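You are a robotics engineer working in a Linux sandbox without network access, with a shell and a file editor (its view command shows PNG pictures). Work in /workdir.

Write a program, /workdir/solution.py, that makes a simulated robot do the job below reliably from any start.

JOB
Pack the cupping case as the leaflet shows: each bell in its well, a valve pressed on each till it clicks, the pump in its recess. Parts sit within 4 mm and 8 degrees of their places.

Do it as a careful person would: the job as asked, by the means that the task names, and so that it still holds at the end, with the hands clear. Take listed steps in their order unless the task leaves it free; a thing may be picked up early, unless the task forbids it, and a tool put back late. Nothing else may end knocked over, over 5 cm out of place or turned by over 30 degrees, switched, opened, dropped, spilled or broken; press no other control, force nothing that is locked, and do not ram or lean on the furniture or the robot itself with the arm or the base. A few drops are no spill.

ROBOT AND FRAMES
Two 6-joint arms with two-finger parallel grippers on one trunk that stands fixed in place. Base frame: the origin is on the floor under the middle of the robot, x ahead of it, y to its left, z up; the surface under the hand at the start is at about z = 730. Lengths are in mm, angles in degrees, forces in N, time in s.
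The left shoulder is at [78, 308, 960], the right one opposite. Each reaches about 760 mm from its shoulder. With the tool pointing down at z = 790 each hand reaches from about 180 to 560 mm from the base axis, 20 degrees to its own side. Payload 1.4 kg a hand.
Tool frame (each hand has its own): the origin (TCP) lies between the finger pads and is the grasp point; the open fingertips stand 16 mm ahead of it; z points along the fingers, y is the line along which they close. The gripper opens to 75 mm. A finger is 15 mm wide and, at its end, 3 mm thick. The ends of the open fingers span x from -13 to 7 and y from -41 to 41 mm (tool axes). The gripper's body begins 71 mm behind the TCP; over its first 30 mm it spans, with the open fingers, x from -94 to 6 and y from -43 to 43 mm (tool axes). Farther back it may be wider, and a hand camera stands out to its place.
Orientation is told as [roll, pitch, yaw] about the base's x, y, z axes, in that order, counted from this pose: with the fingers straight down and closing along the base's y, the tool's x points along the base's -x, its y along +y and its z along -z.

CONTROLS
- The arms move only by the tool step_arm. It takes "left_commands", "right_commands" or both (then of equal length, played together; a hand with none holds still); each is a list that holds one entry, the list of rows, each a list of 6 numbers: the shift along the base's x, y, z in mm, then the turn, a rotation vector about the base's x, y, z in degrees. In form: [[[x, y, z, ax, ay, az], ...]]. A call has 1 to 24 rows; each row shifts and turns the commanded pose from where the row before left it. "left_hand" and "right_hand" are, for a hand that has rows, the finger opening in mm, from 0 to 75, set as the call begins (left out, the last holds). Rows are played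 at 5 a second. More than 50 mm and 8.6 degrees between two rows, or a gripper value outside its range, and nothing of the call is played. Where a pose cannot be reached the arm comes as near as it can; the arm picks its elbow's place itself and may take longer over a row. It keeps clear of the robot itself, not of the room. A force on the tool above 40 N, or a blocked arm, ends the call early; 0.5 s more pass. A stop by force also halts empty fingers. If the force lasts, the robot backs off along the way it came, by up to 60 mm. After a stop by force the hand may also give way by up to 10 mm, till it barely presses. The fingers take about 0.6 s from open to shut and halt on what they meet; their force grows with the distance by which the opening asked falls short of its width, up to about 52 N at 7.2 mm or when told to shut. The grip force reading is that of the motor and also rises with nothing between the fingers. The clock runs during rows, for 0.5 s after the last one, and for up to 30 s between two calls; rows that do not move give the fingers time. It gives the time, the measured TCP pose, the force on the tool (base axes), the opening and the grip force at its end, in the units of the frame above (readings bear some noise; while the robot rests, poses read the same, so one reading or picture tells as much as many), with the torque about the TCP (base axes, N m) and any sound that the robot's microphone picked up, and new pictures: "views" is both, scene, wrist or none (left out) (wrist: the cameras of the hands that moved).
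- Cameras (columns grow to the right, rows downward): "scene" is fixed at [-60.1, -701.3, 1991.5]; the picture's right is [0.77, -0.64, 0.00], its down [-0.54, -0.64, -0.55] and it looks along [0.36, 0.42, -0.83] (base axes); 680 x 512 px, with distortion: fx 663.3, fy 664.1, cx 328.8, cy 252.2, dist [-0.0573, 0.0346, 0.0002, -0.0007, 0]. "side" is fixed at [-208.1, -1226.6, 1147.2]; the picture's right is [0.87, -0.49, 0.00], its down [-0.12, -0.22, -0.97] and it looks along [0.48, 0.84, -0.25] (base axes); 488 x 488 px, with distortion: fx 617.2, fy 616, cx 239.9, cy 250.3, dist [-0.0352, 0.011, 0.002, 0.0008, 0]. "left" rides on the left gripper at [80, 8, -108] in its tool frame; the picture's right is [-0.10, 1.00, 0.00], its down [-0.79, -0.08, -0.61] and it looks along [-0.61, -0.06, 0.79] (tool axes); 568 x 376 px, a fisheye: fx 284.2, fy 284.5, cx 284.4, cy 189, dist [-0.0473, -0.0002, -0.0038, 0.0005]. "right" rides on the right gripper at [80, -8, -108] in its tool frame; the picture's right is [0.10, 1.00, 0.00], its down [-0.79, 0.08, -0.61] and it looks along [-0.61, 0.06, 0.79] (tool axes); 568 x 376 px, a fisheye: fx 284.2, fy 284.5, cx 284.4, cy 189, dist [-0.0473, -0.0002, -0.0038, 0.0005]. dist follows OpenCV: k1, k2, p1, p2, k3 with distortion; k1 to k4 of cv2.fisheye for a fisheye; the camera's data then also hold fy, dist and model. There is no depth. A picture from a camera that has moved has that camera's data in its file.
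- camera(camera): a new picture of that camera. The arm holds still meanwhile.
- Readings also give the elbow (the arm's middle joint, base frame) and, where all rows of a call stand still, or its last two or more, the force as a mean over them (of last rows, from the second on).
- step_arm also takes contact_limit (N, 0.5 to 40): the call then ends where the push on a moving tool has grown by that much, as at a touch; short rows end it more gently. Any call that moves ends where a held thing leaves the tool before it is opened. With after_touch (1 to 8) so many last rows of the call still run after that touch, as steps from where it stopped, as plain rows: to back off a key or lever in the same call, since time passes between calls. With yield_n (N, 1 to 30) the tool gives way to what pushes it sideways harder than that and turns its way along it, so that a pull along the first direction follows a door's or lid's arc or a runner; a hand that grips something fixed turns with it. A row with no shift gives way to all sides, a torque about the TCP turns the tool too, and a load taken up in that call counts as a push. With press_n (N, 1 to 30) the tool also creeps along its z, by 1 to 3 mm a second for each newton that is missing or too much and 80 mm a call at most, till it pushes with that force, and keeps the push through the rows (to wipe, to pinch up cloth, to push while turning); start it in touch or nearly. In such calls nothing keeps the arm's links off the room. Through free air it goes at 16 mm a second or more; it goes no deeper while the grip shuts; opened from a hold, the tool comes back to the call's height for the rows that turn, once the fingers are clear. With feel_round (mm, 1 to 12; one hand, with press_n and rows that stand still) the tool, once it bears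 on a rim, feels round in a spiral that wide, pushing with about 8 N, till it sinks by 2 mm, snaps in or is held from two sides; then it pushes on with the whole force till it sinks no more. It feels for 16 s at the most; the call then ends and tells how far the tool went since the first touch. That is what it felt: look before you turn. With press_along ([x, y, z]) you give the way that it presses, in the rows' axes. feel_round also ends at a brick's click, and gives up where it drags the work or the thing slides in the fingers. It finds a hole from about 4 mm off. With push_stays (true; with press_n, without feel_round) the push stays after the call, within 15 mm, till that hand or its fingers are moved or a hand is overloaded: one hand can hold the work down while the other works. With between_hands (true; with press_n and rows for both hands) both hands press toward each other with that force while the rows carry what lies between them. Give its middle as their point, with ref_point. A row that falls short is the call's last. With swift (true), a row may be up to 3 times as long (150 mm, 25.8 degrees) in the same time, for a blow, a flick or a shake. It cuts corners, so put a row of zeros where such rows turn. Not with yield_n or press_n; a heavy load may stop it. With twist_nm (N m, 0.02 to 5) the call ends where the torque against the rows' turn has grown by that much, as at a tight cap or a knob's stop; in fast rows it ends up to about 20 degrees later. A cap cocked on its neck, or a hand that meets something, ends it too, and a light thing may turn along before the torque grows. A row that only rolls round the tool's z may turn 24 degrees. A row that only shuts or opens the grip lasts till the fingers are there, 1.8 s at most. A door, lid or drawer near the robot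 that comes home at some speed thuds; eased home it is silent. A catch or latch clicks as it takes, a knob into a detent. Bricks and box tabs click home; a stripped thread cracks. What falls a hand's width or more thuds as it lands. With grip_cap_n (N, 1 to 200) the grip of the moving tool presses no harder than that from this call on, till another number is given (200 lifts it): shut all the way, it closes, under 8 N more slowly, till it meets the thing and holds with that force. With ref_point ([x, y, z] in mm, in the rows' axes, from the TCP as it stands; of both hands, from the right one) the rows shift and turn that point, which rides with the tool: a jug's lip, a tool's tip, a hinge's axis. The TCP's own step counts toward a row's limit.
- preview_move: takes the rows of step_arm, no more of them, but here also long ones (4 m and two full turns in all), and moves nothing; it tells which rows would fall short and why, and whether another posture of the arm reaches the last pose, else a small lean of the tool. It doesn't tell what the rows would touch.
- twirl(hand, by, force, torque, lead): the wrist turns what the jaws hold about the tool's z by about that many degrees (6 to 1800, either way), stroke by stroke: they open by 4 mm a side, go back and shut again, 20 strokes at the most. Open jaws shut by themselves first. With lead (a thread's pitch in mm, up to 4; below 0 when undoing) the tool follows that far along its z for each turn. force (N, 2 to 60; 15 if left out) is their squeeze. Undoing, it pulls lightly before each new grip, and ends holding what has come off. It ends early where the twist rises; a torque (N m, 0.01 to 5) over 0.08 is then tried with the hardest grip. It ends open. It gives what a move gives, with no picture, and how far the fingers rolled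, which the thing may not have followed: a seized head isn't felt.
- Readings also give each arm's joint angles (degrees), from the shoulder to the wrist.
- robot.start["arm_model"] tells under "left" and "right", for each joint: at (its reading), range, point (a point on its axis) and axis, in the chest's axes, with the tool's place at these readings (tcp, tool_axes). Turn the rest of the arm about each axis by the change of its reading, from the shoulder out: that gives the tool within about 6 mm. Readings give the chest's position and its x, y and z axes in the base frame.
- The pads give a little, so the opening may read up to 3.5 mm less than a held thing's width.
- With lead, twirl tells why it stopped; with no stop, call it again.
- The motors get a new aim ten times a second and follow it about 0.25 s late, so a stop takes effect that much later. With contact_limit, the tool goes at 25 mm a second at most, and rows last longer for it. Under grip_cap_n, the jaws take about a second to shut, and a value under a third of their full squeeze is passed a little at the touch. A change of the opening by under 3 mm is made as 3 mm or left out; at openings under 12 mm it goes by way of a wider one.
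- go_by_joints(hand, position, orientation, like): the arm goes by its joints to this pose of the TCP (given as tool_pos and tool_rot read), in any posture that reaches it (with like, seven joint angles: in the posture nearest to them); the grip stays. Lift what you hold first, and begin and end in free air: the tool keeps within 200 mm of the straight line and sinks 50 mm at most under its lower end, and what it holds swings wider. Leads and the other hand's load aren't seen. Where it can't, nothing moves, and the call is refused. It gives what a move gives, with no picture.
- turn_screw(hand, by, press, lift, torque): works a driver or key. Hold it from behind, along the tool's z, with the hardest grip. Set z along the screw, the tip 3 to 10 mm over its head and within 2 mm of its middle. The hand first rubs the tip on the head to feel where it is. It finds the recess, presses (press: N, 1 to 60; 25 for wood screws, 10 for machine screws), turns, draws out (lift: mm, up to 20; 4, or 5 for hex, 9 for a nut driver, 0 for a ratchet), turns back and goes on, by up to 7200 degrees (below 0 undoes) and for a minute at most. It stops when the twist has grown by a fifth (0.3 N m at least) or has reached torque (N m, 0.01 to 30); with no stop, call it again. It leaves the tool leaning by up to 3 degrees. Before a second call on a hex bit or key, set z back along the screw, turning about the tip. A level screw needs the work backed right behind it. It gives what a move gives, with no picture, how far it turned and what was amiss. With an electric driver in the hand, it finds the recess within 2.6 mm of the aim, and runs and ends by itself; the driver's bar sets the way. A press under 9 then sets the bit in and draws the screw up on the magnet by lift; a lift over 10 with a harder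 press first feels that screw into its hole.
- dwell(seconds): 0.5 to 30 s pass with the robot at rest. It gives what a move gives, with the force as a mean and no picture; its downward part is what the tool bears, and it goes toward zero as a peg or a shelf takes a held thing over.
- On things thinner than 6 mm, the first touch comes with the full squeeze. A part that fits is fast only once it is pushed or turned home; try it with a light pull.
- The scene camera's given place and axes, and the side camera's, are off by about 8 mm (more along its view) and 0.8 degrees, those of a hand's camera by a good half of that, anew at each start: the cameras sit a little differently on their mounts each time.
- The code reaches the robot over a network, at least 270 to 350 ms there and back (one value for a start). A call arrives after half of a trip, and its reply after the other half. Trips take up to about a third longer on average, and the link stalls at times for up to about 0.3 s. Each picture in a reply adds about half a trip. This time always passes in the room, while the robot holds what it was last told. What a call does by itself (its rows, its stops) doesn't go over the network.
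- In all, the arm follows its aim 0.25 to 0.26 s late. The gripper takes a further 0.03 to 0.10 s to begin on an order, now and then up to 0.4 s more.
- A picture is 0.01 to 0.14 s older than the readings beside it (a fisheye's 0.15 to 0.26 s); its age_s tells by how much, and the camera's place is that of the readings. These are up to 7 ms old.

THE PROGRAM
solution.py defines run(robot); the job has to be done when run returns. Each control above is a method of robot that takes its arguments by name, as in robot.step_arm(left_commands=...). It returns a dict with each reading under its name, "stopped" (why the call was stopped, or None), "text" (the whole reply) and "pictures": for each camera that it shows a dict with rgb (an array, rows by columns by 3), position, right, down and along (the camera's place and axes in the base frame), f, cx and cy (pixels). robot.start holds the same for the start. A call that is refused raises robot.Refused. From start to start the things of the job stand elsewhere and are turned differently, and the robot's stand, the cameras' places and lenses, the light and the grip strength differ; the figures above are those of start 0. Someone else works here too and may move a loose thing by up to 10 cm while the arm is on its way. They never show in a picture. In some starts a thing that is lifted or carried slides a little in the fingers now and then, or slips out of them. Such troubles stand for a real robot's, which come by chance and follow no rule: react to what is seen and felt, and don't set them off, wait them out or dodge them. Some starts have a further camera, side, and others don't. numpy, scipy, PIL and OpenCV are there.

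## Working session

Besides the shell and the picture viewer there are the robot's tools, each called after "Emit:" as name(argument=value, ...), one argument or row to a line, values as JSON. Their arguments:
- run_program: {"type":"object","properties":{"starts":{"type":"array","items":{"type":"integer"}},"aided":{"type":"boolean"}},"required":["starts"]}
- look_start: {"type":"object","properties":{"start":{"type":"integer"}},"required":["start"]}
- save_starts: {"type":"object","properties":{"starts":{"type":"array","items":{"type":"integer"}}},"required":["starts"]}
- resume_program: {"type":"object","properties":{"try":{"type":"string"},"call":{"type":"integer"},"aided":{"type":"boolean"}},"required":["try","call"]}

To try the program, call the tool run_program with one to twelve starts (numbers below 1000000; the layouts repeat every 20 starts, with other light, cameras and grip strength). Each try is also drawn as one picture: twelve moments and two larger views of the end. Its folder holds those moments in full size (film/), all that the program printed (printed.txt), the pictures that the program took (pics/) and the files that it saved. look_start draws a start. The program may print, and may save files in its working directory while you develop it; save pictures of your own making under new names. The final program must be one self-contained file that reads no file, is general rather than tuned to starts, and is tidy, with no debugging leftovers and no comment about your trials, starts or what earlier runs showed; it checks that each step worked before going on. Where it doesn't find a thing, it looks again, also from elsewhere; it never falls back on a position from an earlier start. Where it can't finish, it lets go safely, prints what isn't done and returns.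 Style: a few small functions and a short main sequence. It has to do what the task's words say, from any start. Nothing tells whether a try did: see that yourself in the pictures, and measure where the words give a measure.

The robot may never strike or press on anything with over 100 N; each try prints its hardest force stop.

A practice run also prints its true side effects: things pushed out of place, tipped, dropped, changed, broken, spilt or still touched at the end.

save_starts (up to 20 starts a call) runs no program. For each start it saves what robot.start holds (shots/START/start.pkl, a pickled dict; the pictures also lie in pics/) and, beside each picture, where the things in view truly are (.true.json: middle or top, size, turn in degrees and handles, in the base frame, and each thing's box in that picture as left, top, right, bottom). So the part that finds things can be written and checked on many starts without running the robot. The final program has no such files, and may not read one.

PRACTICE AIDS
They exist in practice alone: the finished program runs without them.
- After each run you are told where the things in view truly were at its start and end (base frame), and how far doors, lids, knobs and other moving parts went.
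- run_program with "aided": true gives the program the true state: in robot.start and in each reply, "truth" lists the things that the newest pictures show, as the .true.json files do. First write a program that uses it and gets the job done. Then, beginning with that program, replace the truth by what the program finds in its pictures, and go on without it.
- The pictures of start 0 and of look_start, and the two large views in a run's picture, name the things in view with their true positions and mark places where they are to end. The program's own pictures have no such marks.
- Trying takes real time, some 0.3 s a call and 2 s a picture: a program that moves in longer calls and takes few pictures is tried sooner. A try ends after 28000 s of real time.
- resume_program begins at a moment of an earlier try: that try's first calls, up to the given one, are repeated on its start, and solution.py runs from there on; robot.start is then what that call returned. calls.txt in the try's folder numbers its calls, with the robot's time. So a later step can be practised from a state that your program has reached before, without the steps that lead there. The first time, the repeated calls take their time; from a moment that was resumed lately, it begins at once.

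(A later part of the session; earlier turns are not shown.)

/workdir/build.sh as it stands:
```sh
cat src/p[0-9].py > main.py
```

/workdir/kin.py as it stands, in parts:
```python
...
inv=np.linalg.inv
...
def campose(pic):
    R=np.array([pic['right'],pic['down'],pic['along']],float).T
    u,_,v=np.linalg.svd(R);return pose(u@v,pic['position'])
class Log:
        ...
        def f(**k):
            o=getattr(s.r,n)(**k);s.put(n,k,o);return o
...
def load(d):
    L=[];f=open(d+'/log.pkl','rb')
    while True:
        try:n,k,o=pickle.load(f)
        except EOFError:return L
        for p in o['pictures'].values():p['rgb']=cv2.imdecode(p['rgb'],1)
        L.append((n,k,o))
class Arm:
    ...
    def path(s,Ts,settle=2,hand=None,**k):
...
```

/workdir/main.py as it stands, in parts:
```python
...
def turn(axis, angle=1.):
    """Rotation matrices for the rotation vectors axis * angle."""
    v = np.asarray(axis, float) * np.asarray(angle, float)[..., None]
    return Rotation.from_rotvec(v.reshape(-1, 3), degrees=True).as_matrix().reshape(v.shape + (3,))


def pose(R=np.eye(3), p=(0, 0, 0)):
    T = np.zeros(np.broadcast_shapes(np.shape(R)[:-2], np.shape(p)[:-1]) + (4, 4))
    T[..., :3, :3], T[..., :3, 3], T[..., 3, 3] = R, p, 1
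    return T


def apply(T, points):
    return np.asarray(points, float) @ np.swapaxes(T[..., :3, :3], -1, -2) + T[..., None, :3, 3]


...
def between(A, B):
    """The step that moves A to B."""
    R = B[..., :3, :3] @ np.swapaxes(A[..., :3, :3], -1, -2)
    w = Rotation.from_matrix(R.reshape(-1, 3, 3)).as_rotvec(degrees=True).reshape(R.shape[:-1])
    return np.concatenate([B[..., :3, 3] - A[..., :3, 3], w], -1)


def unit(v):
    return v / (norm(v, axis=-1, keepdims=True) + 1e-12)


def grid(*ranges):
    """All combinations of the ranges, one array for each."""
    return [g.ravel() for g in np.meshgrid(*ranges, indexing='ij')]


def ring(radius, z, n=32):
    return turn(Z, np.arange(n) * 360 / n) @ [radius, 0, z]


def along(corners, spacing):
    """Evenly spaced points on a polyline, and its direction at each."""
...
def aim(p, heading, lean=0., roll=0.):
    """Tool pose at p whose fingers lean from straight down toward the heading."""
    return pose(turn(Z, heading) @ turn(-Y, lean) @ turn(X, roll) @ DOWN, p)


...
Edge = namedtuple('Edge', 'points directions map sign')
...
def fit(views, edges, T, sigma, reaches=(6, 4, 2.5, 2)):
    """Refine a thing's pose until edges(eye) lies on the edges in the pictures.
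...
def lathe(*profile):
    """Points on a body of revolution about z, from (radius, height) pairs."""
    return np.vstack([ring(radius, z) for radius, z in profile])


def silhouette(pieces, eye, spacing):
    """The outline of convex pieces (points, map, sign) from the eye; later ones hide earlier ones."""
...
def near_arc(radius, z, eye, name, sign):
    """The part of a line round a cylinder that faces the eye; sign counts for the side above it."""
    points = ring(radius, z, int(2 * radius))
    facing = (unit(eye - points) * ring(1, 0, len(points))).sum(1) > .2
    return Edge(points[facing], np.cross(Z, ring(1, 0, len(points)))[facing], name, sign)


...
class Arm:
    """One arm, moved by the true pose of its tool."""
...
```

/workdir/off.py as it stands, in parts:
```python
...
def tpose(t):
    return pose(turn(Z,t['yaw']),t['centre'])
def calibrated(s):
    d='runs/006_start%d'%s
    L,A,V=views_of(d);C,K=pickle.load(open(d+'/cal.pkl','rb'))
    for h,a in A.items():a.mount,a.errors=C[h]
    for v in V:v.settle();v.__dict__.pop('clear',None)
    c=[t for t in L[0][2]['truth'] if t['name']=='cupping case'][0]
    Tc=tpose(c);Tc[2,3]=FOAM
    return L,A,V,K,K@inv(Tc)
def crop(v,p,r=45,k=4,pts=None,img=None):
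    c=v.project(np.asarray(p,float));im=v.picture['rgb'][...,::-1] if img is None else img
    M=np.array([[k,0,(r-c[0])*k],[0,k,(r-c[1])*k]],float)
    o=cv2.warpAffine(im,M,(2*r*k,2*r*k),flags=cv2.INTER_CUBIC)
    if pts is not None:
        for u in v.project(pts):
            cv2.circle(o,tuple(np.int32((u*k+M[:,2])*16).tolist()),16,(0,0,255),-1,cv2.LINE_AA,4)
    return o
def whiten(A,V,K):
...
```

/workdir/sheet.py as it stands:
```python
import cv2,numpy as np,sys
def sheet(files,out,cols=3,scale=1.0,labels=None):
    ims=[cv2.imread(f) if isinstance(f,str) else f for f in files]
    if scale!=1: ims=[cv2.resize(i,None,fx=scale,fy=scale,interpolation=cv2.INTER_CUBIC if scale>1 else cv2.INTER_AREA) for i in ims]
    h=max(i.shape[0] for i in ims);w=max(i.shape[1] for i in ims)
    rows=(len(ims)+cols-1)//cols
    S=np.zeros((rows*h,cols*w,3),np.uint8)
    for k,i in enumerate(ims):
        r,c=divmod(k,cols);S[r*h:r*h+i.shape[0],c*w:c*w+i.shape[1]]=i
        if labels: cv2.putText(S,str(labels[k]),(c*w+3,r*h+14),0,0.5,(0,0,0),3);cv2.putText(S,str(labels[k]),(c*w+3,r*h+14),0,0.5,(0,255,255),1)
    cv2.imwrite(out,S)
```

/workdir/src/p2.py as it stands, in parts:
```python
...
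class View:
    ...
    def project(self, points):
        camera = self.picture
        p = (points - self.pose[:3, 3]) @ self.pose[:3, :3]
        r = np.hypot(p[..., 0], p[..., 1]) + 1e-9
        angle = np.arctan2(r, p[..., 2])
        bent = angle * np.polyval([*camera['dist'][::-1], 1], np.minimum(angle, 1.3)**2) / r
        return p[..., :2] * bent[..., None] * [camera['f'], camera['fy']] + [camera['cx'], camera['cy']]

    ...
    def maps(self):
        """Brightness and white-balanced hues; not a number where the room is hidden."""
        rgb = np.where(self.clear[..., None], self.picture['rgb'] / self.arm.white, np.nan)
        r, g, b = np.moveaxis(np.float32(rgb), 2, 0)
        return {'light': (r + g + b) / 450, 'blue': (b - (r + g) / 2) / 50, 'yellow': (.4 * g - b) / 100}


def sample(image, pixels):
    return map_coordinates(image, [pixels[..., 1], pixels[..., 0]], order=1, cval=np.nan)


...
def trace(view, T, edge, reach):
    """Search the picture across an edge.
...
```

View /workdir/v/a.png

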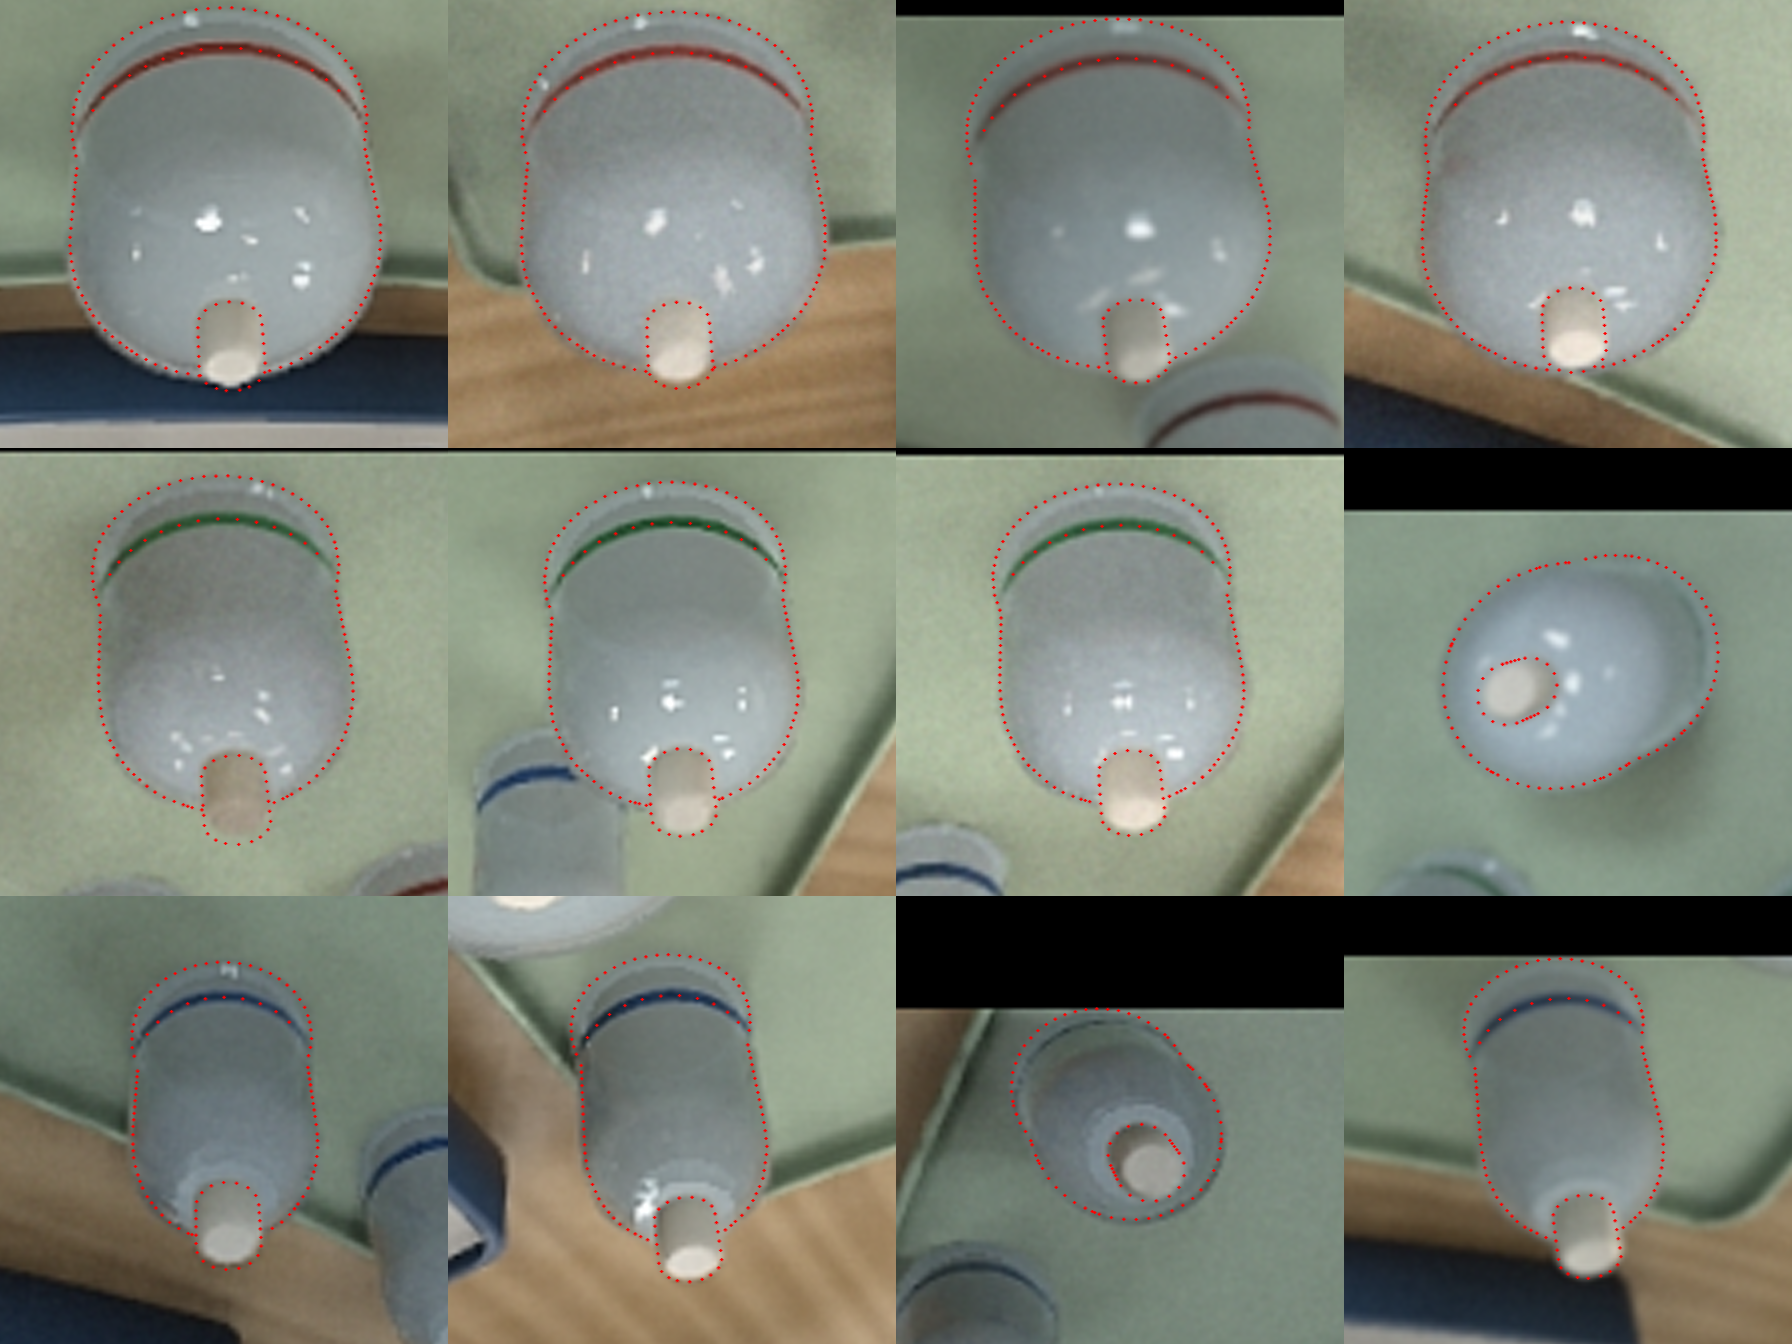

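```bash
cd /workdir && cat > s8.py <<'E'
from off import *
def slab(half,r,z):
    c=np.stack(grid([-1,1],[-1,1],[-1,1]),1)*(np.array(half)-r)+[0,0,z]
    b=unit(np.stack(grid(*[[-1,-.4,0,.4,1]]*3),1)+1e-9)*r
    return (c[:,None]+b).reshape(-1,3)
def pump(x):
    zt,r0,r1,zc,z0,z1,zh,hh,rc=x
    pcs=[(lathe((r0,-99),(r1,zt)),'light',-1),(lathe((r1+1,zt),(16,zc),(16,z0)),'light',1),(lathe((rc,z0),(rc,z1)),'blue',1),(slab([hh,28,(99-zh)/2],3,(99+zh)/2),'blue',1)]
    return lambda eye: silhouette(pcs,eye,3)+[near_arc(16,z0,eye,'blue',1)]
x=np.array([-83,8,10,-72,49,63,79,16,16.]);ims=[]
for s in (2,5,8,13,14,17):
    L,A,V,K,G=calibrated(s);whiten(A,V,K)
    t=[t for t in L[0][2]['truth'] if 'pump' in t['name']][0];T=G@tpose(t)@pose(turn(Y,90));p=T[:3,3]
    vs=sorted([v for v in V if v.arm.side=='right' and np.isfinite(sample(v.maps['blue'],v.project(apply(T,[[0,0,-95],[0,0,95]])))).all()],key=lambda v:norm(v.pose[:3,3]-p))
    e=pump(x);f=fit(vs[:4],e,T,[5,5,1,.1,.1,2]);print(s,between(T,f.pose),f.share,len(vs))
    v=vs[0];g=fit([v],e,f.pose,[1,1,.3,.1,.1,.5]);eye=apply(inv(g.pose),[v.pose[:3,3]])[0]
    ims.append(crop(v,p,150,3,apply(g.pose,np.vstack([k.points for k in e(eye)])))[200:700])
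sheet(ims,'v/a.png',2)
E
python s8.py
```

```text
2 [ 2.59  0.2   0.95 -0.06  0.01  0.45] 0.49780701754385964 5
5 [-0.86  0.45 -0.25  0.1   0.04 -0.3 ] 0.512987012987013 6
8 [-0.95  0.19  1.2  -0.14  0.02 -0.02] 0.41743119266055045 8
13 [-1.55 -0.37 -0.53  0.12 -0.03 -0.3 ] 0.6131301289566237 6
14 [ 2.46  0.11 -0.12  0.   -0.09  0.86] 0.41983122362869196 4
17 [ 1.93 -0.74 -0.8   0.02 -0.    0.12] 0.4528521536670547 6
```

View /workdir/v/a.png

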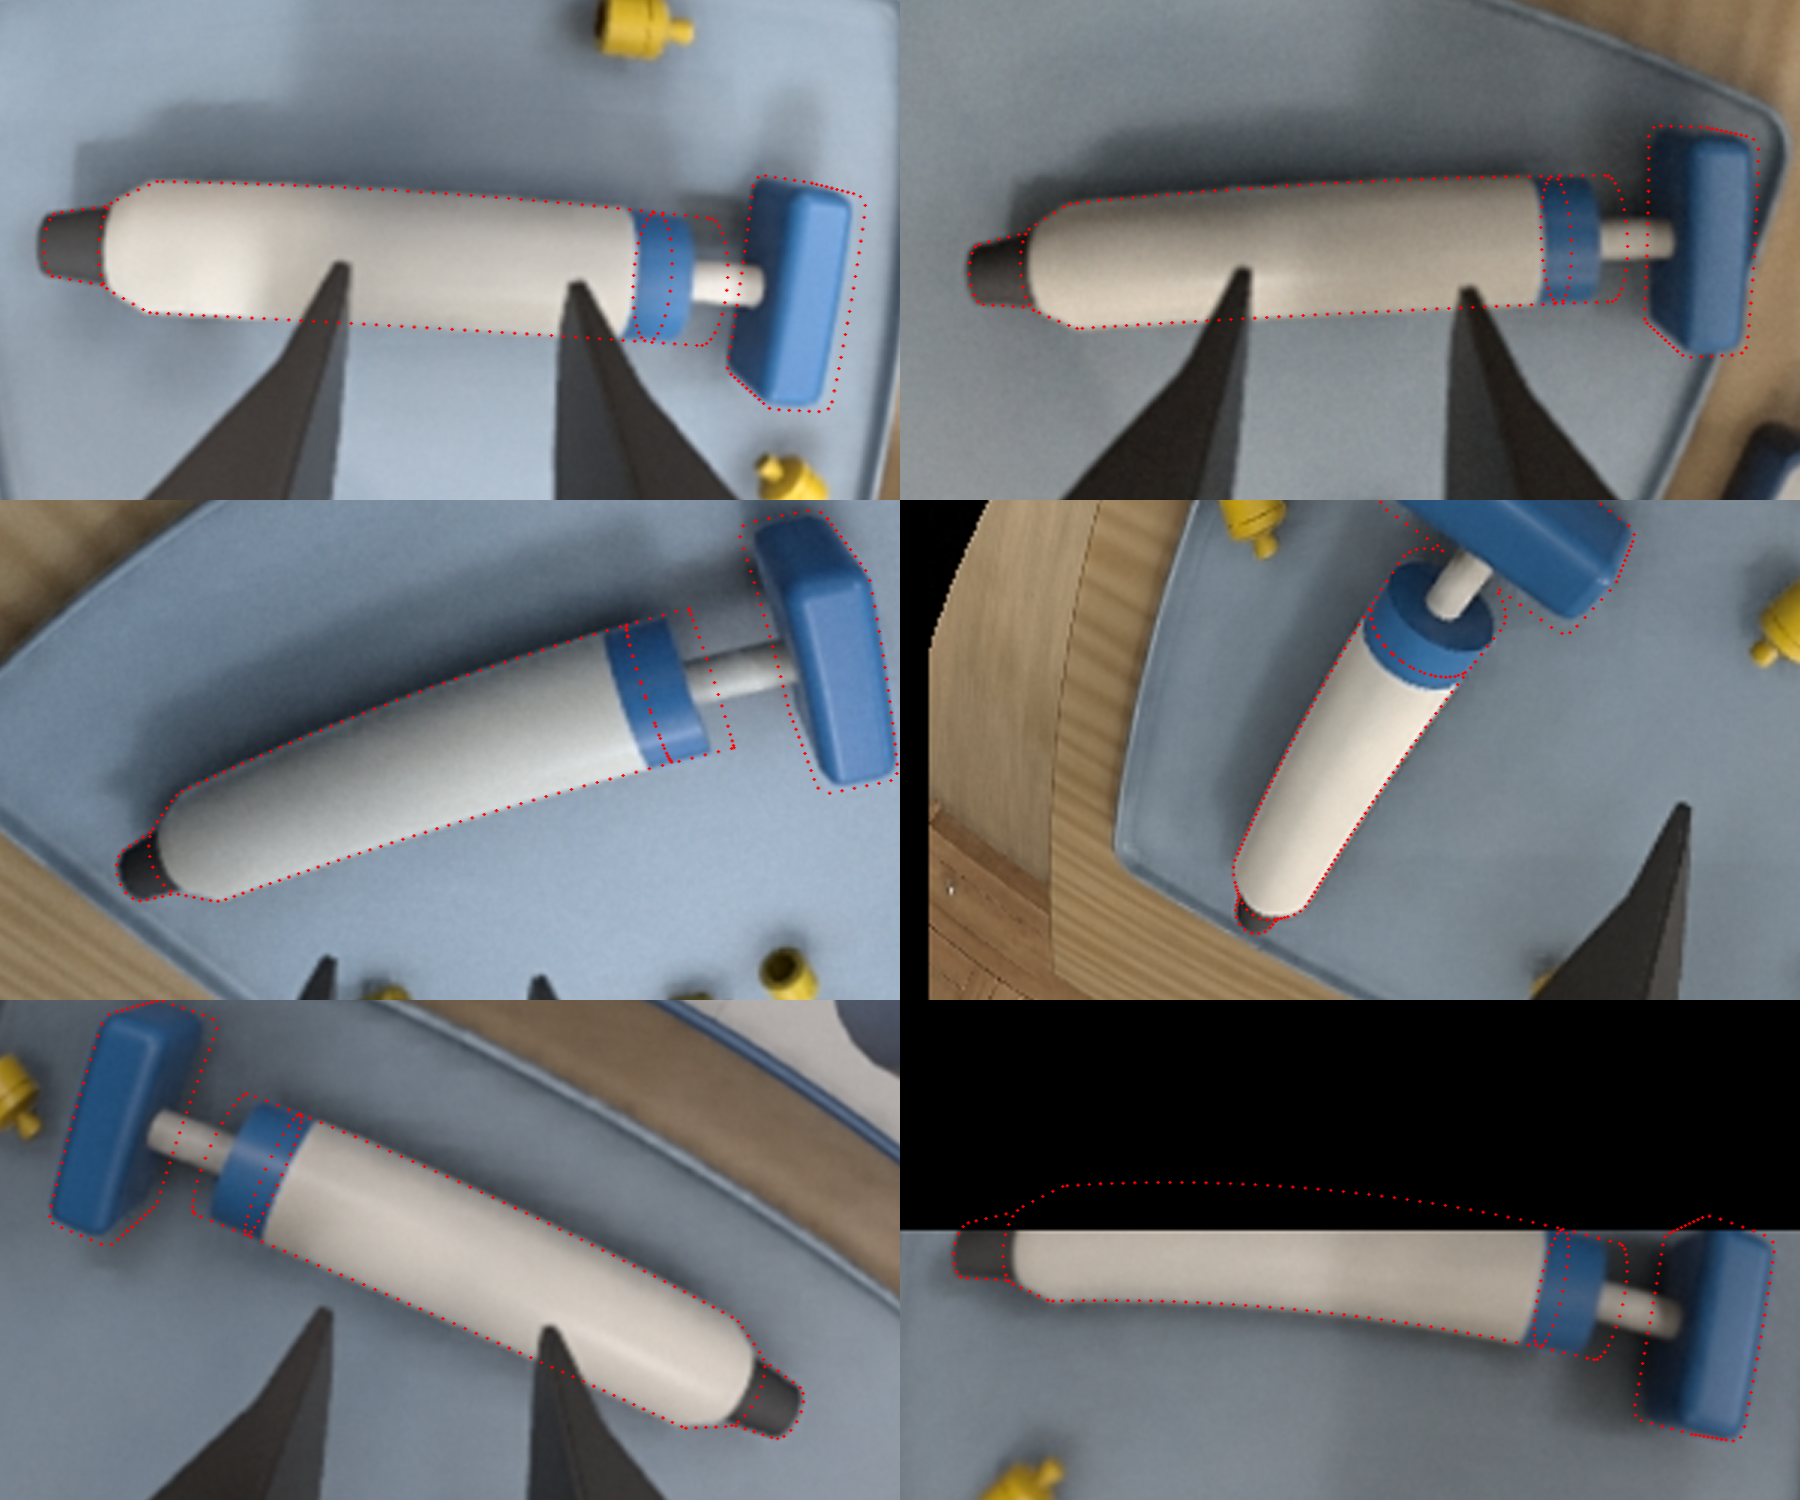

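```bash
cd /workdir && cat > src/p3.py <<'E'


# ---------------------------------------------------------------- the parts' shapes

class Piece:
    """A convex piece of a part; the named map is higher (sign 1) or lower (-1) on it than beside it."""

    def __init__(self, corners, map, sign):
        hull = ConvexHull(corners)
        self.corners, self.faces = corners[hull.vertices], np.unique(hull.equations.round(5), axis=0)
        self.looks = map, sign

    def outline(self, eye, spacing):
        ahead = unit(-eye)
        right = unit(np.cross(ahead, [.31, .17, .05]))
        rays = self.corners - eye
        order = ConvexHull(rays @ np.c_[np.cross(ahead, right), right] / (rays @ ahead)[:, None]).vertices
        return along(self.corners[np.r_[order, order[0]]], spacing)

    def pierced(self, points, eye):
        """Whether the line of sight through each point meets the piece at all, and before the point."""
        rates = (eye - points) @ self.faces[:, :3].T + 1e-9
        crossings = -(points @ self.faces[:, :3].T + self.faces[:, 3] + .1) / rates
        enters = np.where(rates < 0, crossings, -np.inf).max(1)
        leaves = np.where(rates > 0, crossings, np.inf).min(1)
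        return enters < leaves, np.maximum(enters, 0) < leaves


def lathe(*profile):
    """Points on a body of revolution about z, from (radius, height) pairs."""
    return np.vstack([ring(radius, z) for radius, z in profile])


def silhouette(pieces, eye, spacing):
    """The edges of the pieces that the eye can see."""
    edges = []
    for piece in pieces:
        points, directions = piece.outline(eye, spacing)
        shown = np.ones(len(points), bool)
        for other in pieces:
            if other is not piece:
                overlaps, hides = other.pierced(points, eye)
                shown &= ~(overlaps if other.looks == piece.looks else hides)
        edges.append(Edge(points[shown], directions[shown], *piece.looks))
    return edges


def band(radius, z, eye):
    """The part of a dark line round a cylinder that faces the eye."""
    outward = ring(1, 0, int(4 * radius))
    points = outward * radius + z * Z
    facing = (unit(eye - points) * outward).sum(1) > .25
    return Edge(points[facing], np.cross(Z, outward[facing]), 'light', 0)
E
sh build.sh
cat > s8.py <<'E'
from off import *
def slab(half,r,z):
    c=np.stack(grid([-1,1],[-1,1],[-1,1]),1)*(np.array(half)-r)+[0,0,z]
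    return (c[:,None]+r*unit(np.stack(grid(*[[-1,0,1]]*3),1))).reshape(-1,3)
def pump(x):
    zt,r0,r1,zc,z0,z1,zh,hh,hw,ze,rb,rr=x
    pcs=[Piece(lathe((r0,-99),(r1,zt)),'light',-1),Piece(lathe((r1,zt),(rb,zc),(rb,z0)),'light',1),Piece(lathe((rb,z0),(rb,z1)),'blue',1),Piece(slab([hh,hw,(ze-zh)/2],rr,(ze+zh)/2),'blue',1)]
    return lambda eye: silhouette(pcs,eye,3)
x=np.array([-82,8,10,-71,44,57,80,15,27.5,98,16.,3]);ims=[];D=[]
for s in (2,5,8,13,14,17):
    L,A,V,K,G=calibrated(s);whiten(A,V,K)
    t=[t for t in L[0][2]['truth'] if 'pump' in t['name']][0];T=G@tpose(t)@pose(turn(Y,90));p=T[:3,3]
    vs=sorted([v for v in V if v.arm.side=='right' and np.isfinite(sample(v.maps['blue'],v.project(apply(T,[[0,0,-95],[0,0,95]])))).all()],key=lambda v:norm(v.pose[:3,3]-p))
    D.append((vs[:4],T))
for it in range(6):
    e=pump(x);I=[];sh=[]
    for vs,T in D:
        f=fit(vs,e,T,[5,5,1,.1,.1,2])
        for v in vs:
            g=fit([v],e,f.pose,[1,1,.05,.05,.05,.3],(3,2));sh.append(g.share);eye=apply(inv(g.pose),[v.pose[:3,3]])[0];obs=[]
            for ed in e(eye):
                pts,n,o,c=trace(v,g.pose,ed,3);obs.append((v.project(pts)+n*o[:,None],n))
            I.append((v,g.pose,eye,obs))
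    def res(x):
        e=pump(x);r=[]
        for v,T,eye,obs in I:
            for ed,(u,n) in zip(e(eye),obs):
                if not len(u):continue
                if not len(ed.points):r.append(np.zeros(len(u)));continue
                m=v.project(apply(T,ed.points));tg=unit(v.project(apply(T,ed.points+.3*ed.directions))-m);k=norm(u[:,None]-m,axis=2).argmin(1)
                r.append(((u-m[k])*n).sum(1)-((u-m[k])*tg[k]).sum(1)*(tg[k]*n).sum(1))
        return np.concatenate(r)
    r0=res(x);J=np.clip(np.array([(res(x+d)-res(x-d))/2 for d in np.eye(12)*.4]).T,-.6,.6);w=1/(1+(r0/.8)**2)**1.5
    x=x-.4*np.linalg.solve(J.T*w@J+np.eye(12)*.5,J.T*w@r0)
    print(x,'share',round(np.mean(sh),2),'mad',round(np.median(abs(r0)),3))
for v,T,eye,obs in I[::4]: ims.append(crop(v,T[:3,3],150,3,apply(T,np.vstack([k.points for k in e(eye)])))[200:700])
sheet(ims,'v/a.png',2,.8)
E
python s8.py
cat > s9.py <<'E'
from off import *
ims=[]
L,A,V,K,G=calibrated(2);whiten(A,V,K)
sv=[v for h in A for v in [v for v in V if v.arm.side==h][:13]]
import warnings;warnings.simplefilter('ignore')
def top2(v,z,x0,y0,n=200,cell=.5):
    g=np.stack(np.meshgrid(x0-cell*(np.arange(n)-n/2),y0-cell*(np.arange(n)-n/2),[z],indexing='ij'),-1)[:,:,0].astype(float)
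    u=np.float32(v.project(g));im=np.float32(v.picture['rgb']);im[~v.clear]=np.nan
    return cv2.remap(im,u[...,0],u[...,1],cv2.INTER_LINEAR,borderValue=(np.nan,)*3)
lab=[]
for name,(x,y),zs,c in (('tray',(600,-240),(734,737,740,743,746,749),.5),('basin',(380,500),(790,800,810,820,830,840),1.2),('beam',(130,0),(780,800,820,840,860,880),1.5),('beam',(130,0),(890,900,910,920,930,940),1.5)):
    for z in zs:
        ims.append(np.uint8(np.nan_to_num(np.nanmean([top2(v,z,x,y,cell=c) for v in V if norm(v.pose[:3,3]-[x,y,z])<(380 if name=='tray' else 520)],0)))[...,::-1]);lab.append((name,z))
sheet(ims,'v/b.png',6,1.4,labels=lab)
E
python s9.py
```

```text
[-81.35   7.99  10.13 -71.07  43.44  56.85  80.26  15.29  27.27  98.19  15.8    3.46] share 0.76 mad 0.329
[-80.68   7.93  10.28 -71.15  43.13  56.8   80.34  15.54  27.2   98.31  15.74   3.86] share 0.82 mad 0.238
[-80.21   7.9   10.39 -71.24  43.    56.79  80.38  15.7   27.19  98.37  15.72   4.1 ] share 0.84 mad 0.22
[-79.81   7.86  10.57 -71.24  42.94  56.78  80.38  15.84  27.23  98.41  15.71   4.32] share 0.85 mad 0.211
[-79.55   7.8   10.74 -71.28  42.91  56.76  80.4   15.9   27.23  98.4   15.71   4.37] share 0.85 mad 0.209
[-79.4    7.77  10.85 -71.26  42.91  56.76  80.4   15.92  27.24  98.4   15.71   4.41] share 0.85 mad 0.209
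```

View /workdir/v/a.png

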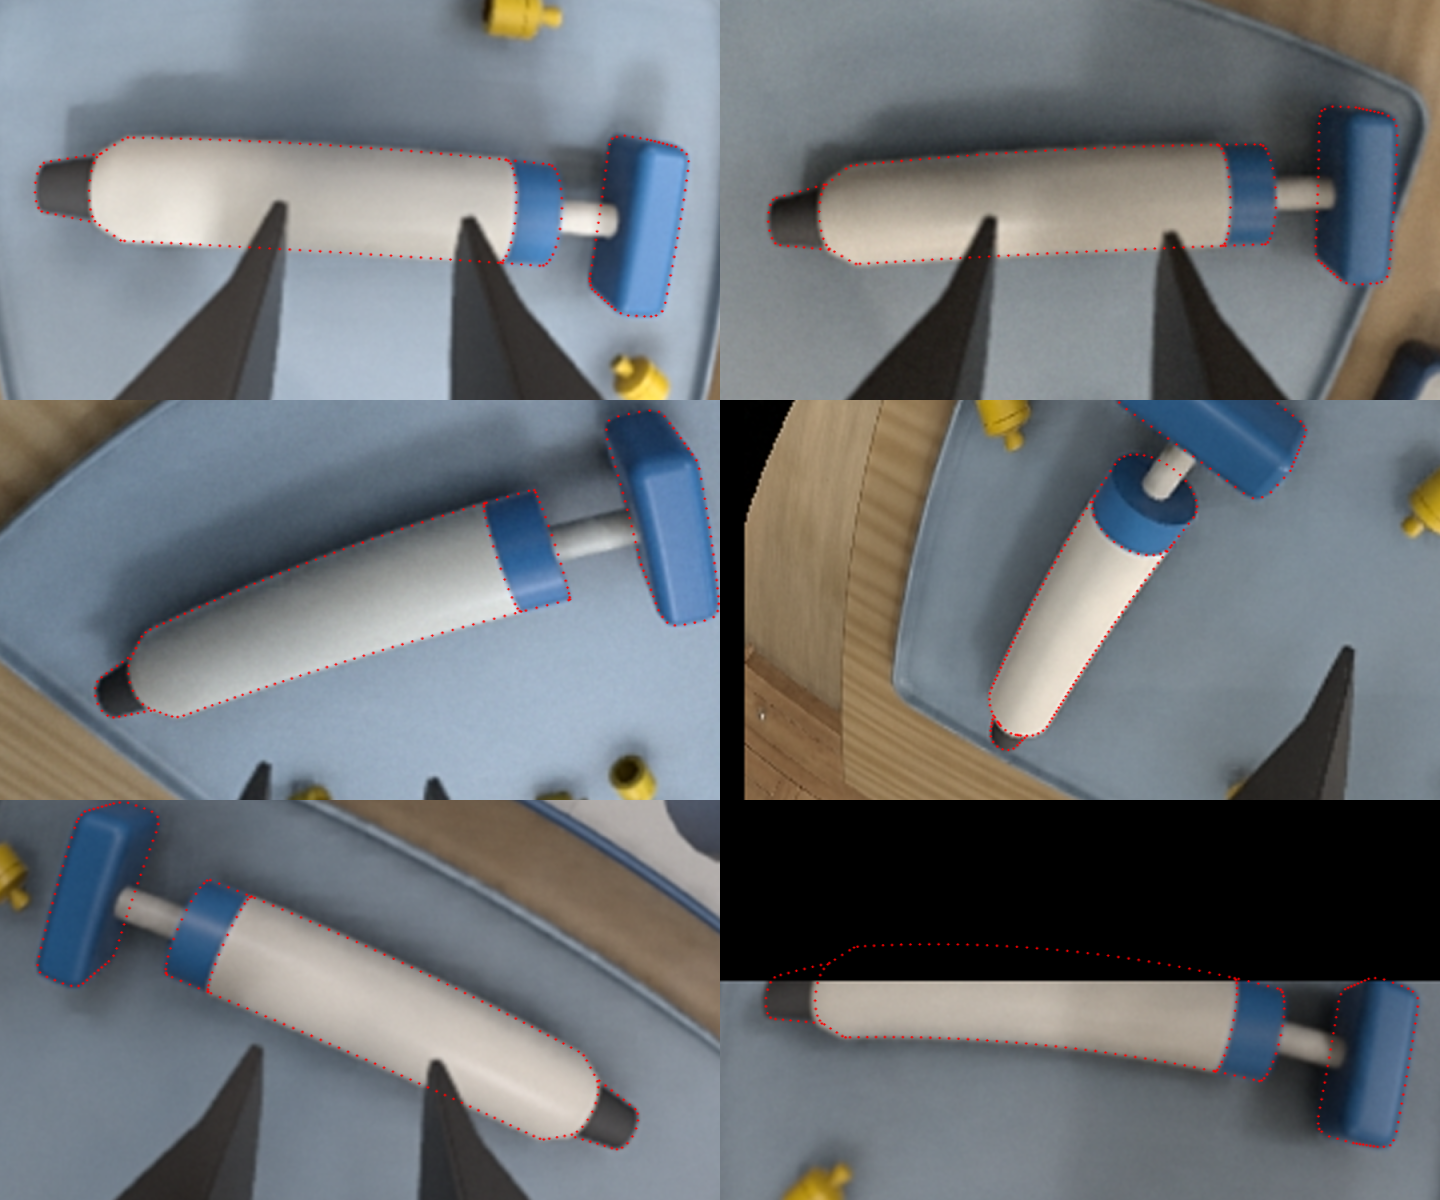

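View /workdir/v/b.png

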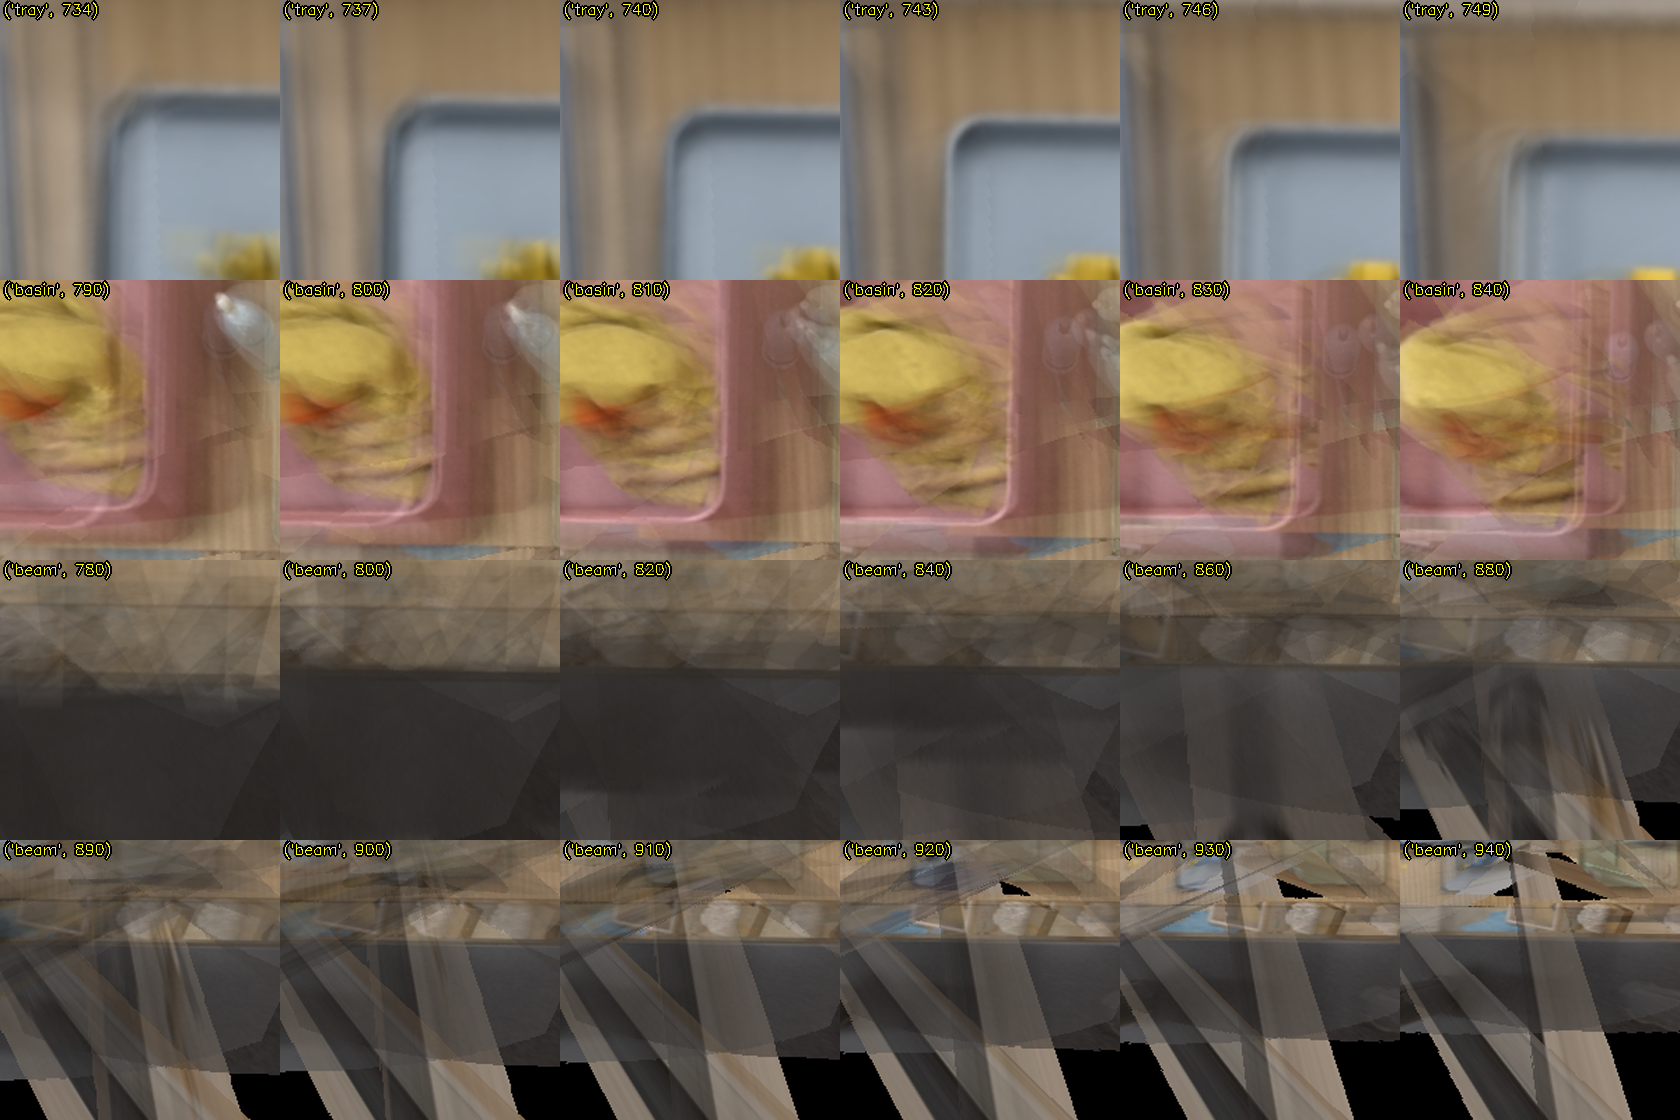

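```bash
cd /workdir && cat > s9.py <<'E'
from off import *
import vis
ims=[]
L,A,V,K,G=calibrated(17)
def box(x0,x1,y,z0,z1):
    c=[[x1,-y,z0],[x1,y,z0],[x1,y,z1],[x1,-y,z1],[x1,-y,z0],[x0,-y,z0],[x0,-y,z1],[x1,-y,z1],[x1,y,z1],[x0,y,z1]]
    return along(c,8)[0]
P=box(-60,160,450,800,840)
C=[(abs(v.project(np.array([160,v.pose[1,3]*.7,830.]))-[284,90]).sum(),i) for i,v in enumerate(V)]
for _,i in sorted(C)[:4]:
    v=V[i];im=np.uint8(255*(v.picture['rgb'][...,::-1]/255)**.55).copy()
    for u in v.project(P):cv2.circle(im,tuple(np.int32(u).tolist()),1,(0,0,255),-1)
    ims.append(im)
for c in ('scene','side'):
    p=L[0][2]['pictures'].get(c) or pickle.load(open('shots/0/start.pkl','rb'))['pictures'][c]
    im=np.uint8(255*(p['rgb'][...,::-1]/255)**.55).copy()
    for u in vis.project(p,P):cv2.circle(im,tuple(np.int32(np.clip(u,-999,2000)).tolist()),1,(0,0,255),-1)
    ims.append(im)
sheet(ims,'v/a.png',3)
E
grep -n "^def " vis.py; python s9.py
```

```text
2:def project(pic,Pc):
12:def rays(pic,uv):
18:def apply(T,P): return np.asarray(P,float)@T[:3,:3].T+T[:3,3]
19:def topview(pic,C,x0,x1,y0,y1,z,res=1.,T=np.eye(4)):
26:def case_model(g=G0):
37:def sample(img,uv): return map_coordinates(img,[uv[...,1],uv[...,0]],order=1,mode='constant',cval=np.nan)
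38:def find_edges(pic,img,T,P,N,w,thr=12):
50:def gray(pic):
54:def fit_case(pic,T,g=G0,ws=(10,8,5,3,2,1.5)):
63:def init_case(pic,T):
```

View /workdir/v/a.png

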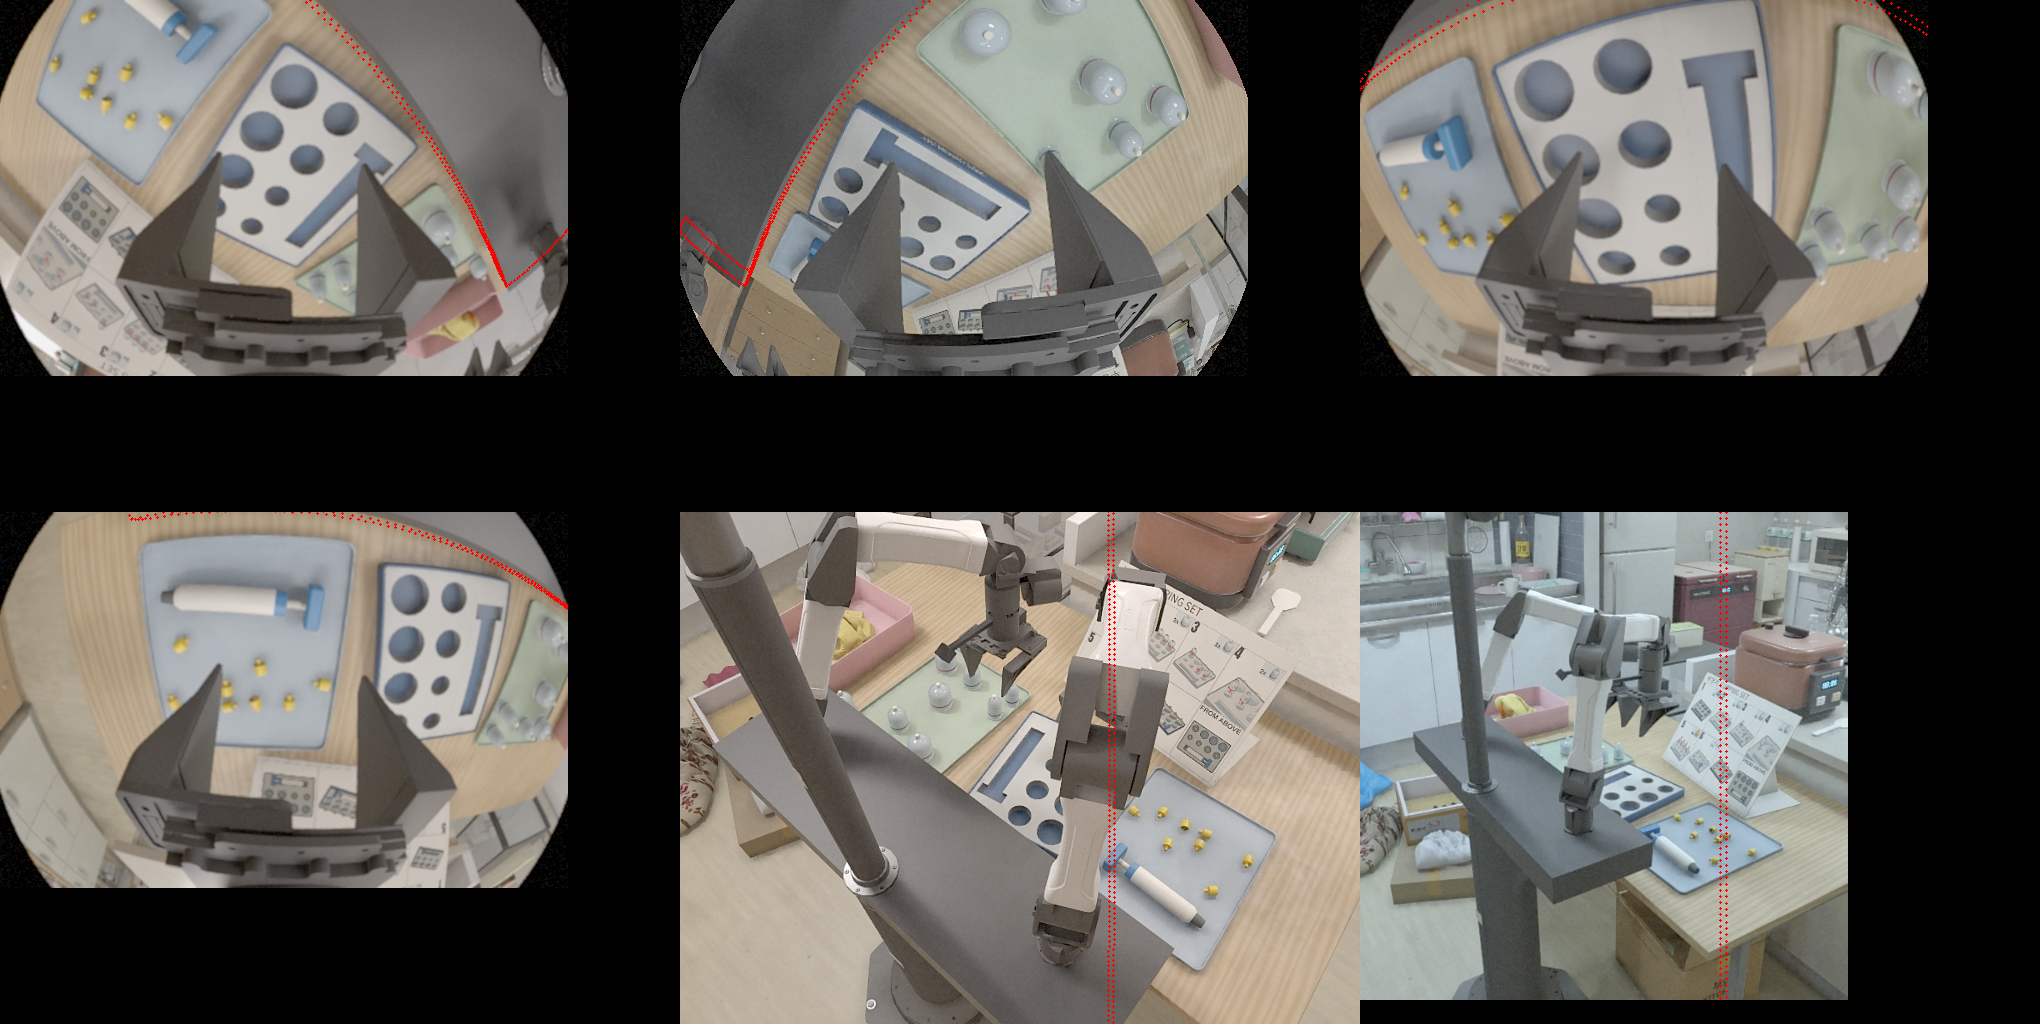

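```bash
cd /workdir && cat > s9.py <<'E'
from off import *
import vis
L=kin.load('runs/006_start17');P=L[0][2]['pictures'];sc=P['scene'];sd=P.get('side') or pickle.load(open('shots/0/start.pkl','rb'))['pictures']['side'];print('side' in P)
def pr(p,X):return vis.project(p,apply(inv(kin.campose(p)),np.atleast_2d(X)))[0]
f=lambda x:np.r_[pr(sd,[x[0],-x[1],x[2]])-[291,326],pr(sd,[x[0],-x[1],x[3]])-[290,353],pr(sd,[x[4],-x[1],x[2]])-[193,363],pr(sc,[x[0],-x[1],x[2]])-[493,436],pr(sc,[x[4],x[1],x[2]])-[36,231]]
r=least_squares(f,[160,450,850,800,-60]);print(r.x,r.fun)
E
python s9.py
cat > solution.py <<'E'
import sys; sys.path.insert(0,'/workdir')
from dev import *
def run(robot):
    a=Arm(robot,'right')
    for name,y,head,lean in (('cam',-150,0,0),('body',-130,150,0),('side',-150,90,0),('cam,lean-30',-150,0,-30),('cam2',-300,0,0)):
        for z in (750,800,860):
            T0=aim([330,y,z],head,lean);T1=aim([130,y,z],head,lean)
            rows=[between(a.tool,T0).tolist()]+[[-10.,0,0,0,0,0]]*20
            o=robot.preview_move(right_commands=[rows])
            print(name,z,o['text'][:420].replace('\n',' | '))
E
```

```text
True
[161.74 426.22 856.8  786.09 -73.62] [ 1.04 -0.65  0.85  0.04  1.22 -2.06 -0.24  1.37 -0.2   2.58]
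```

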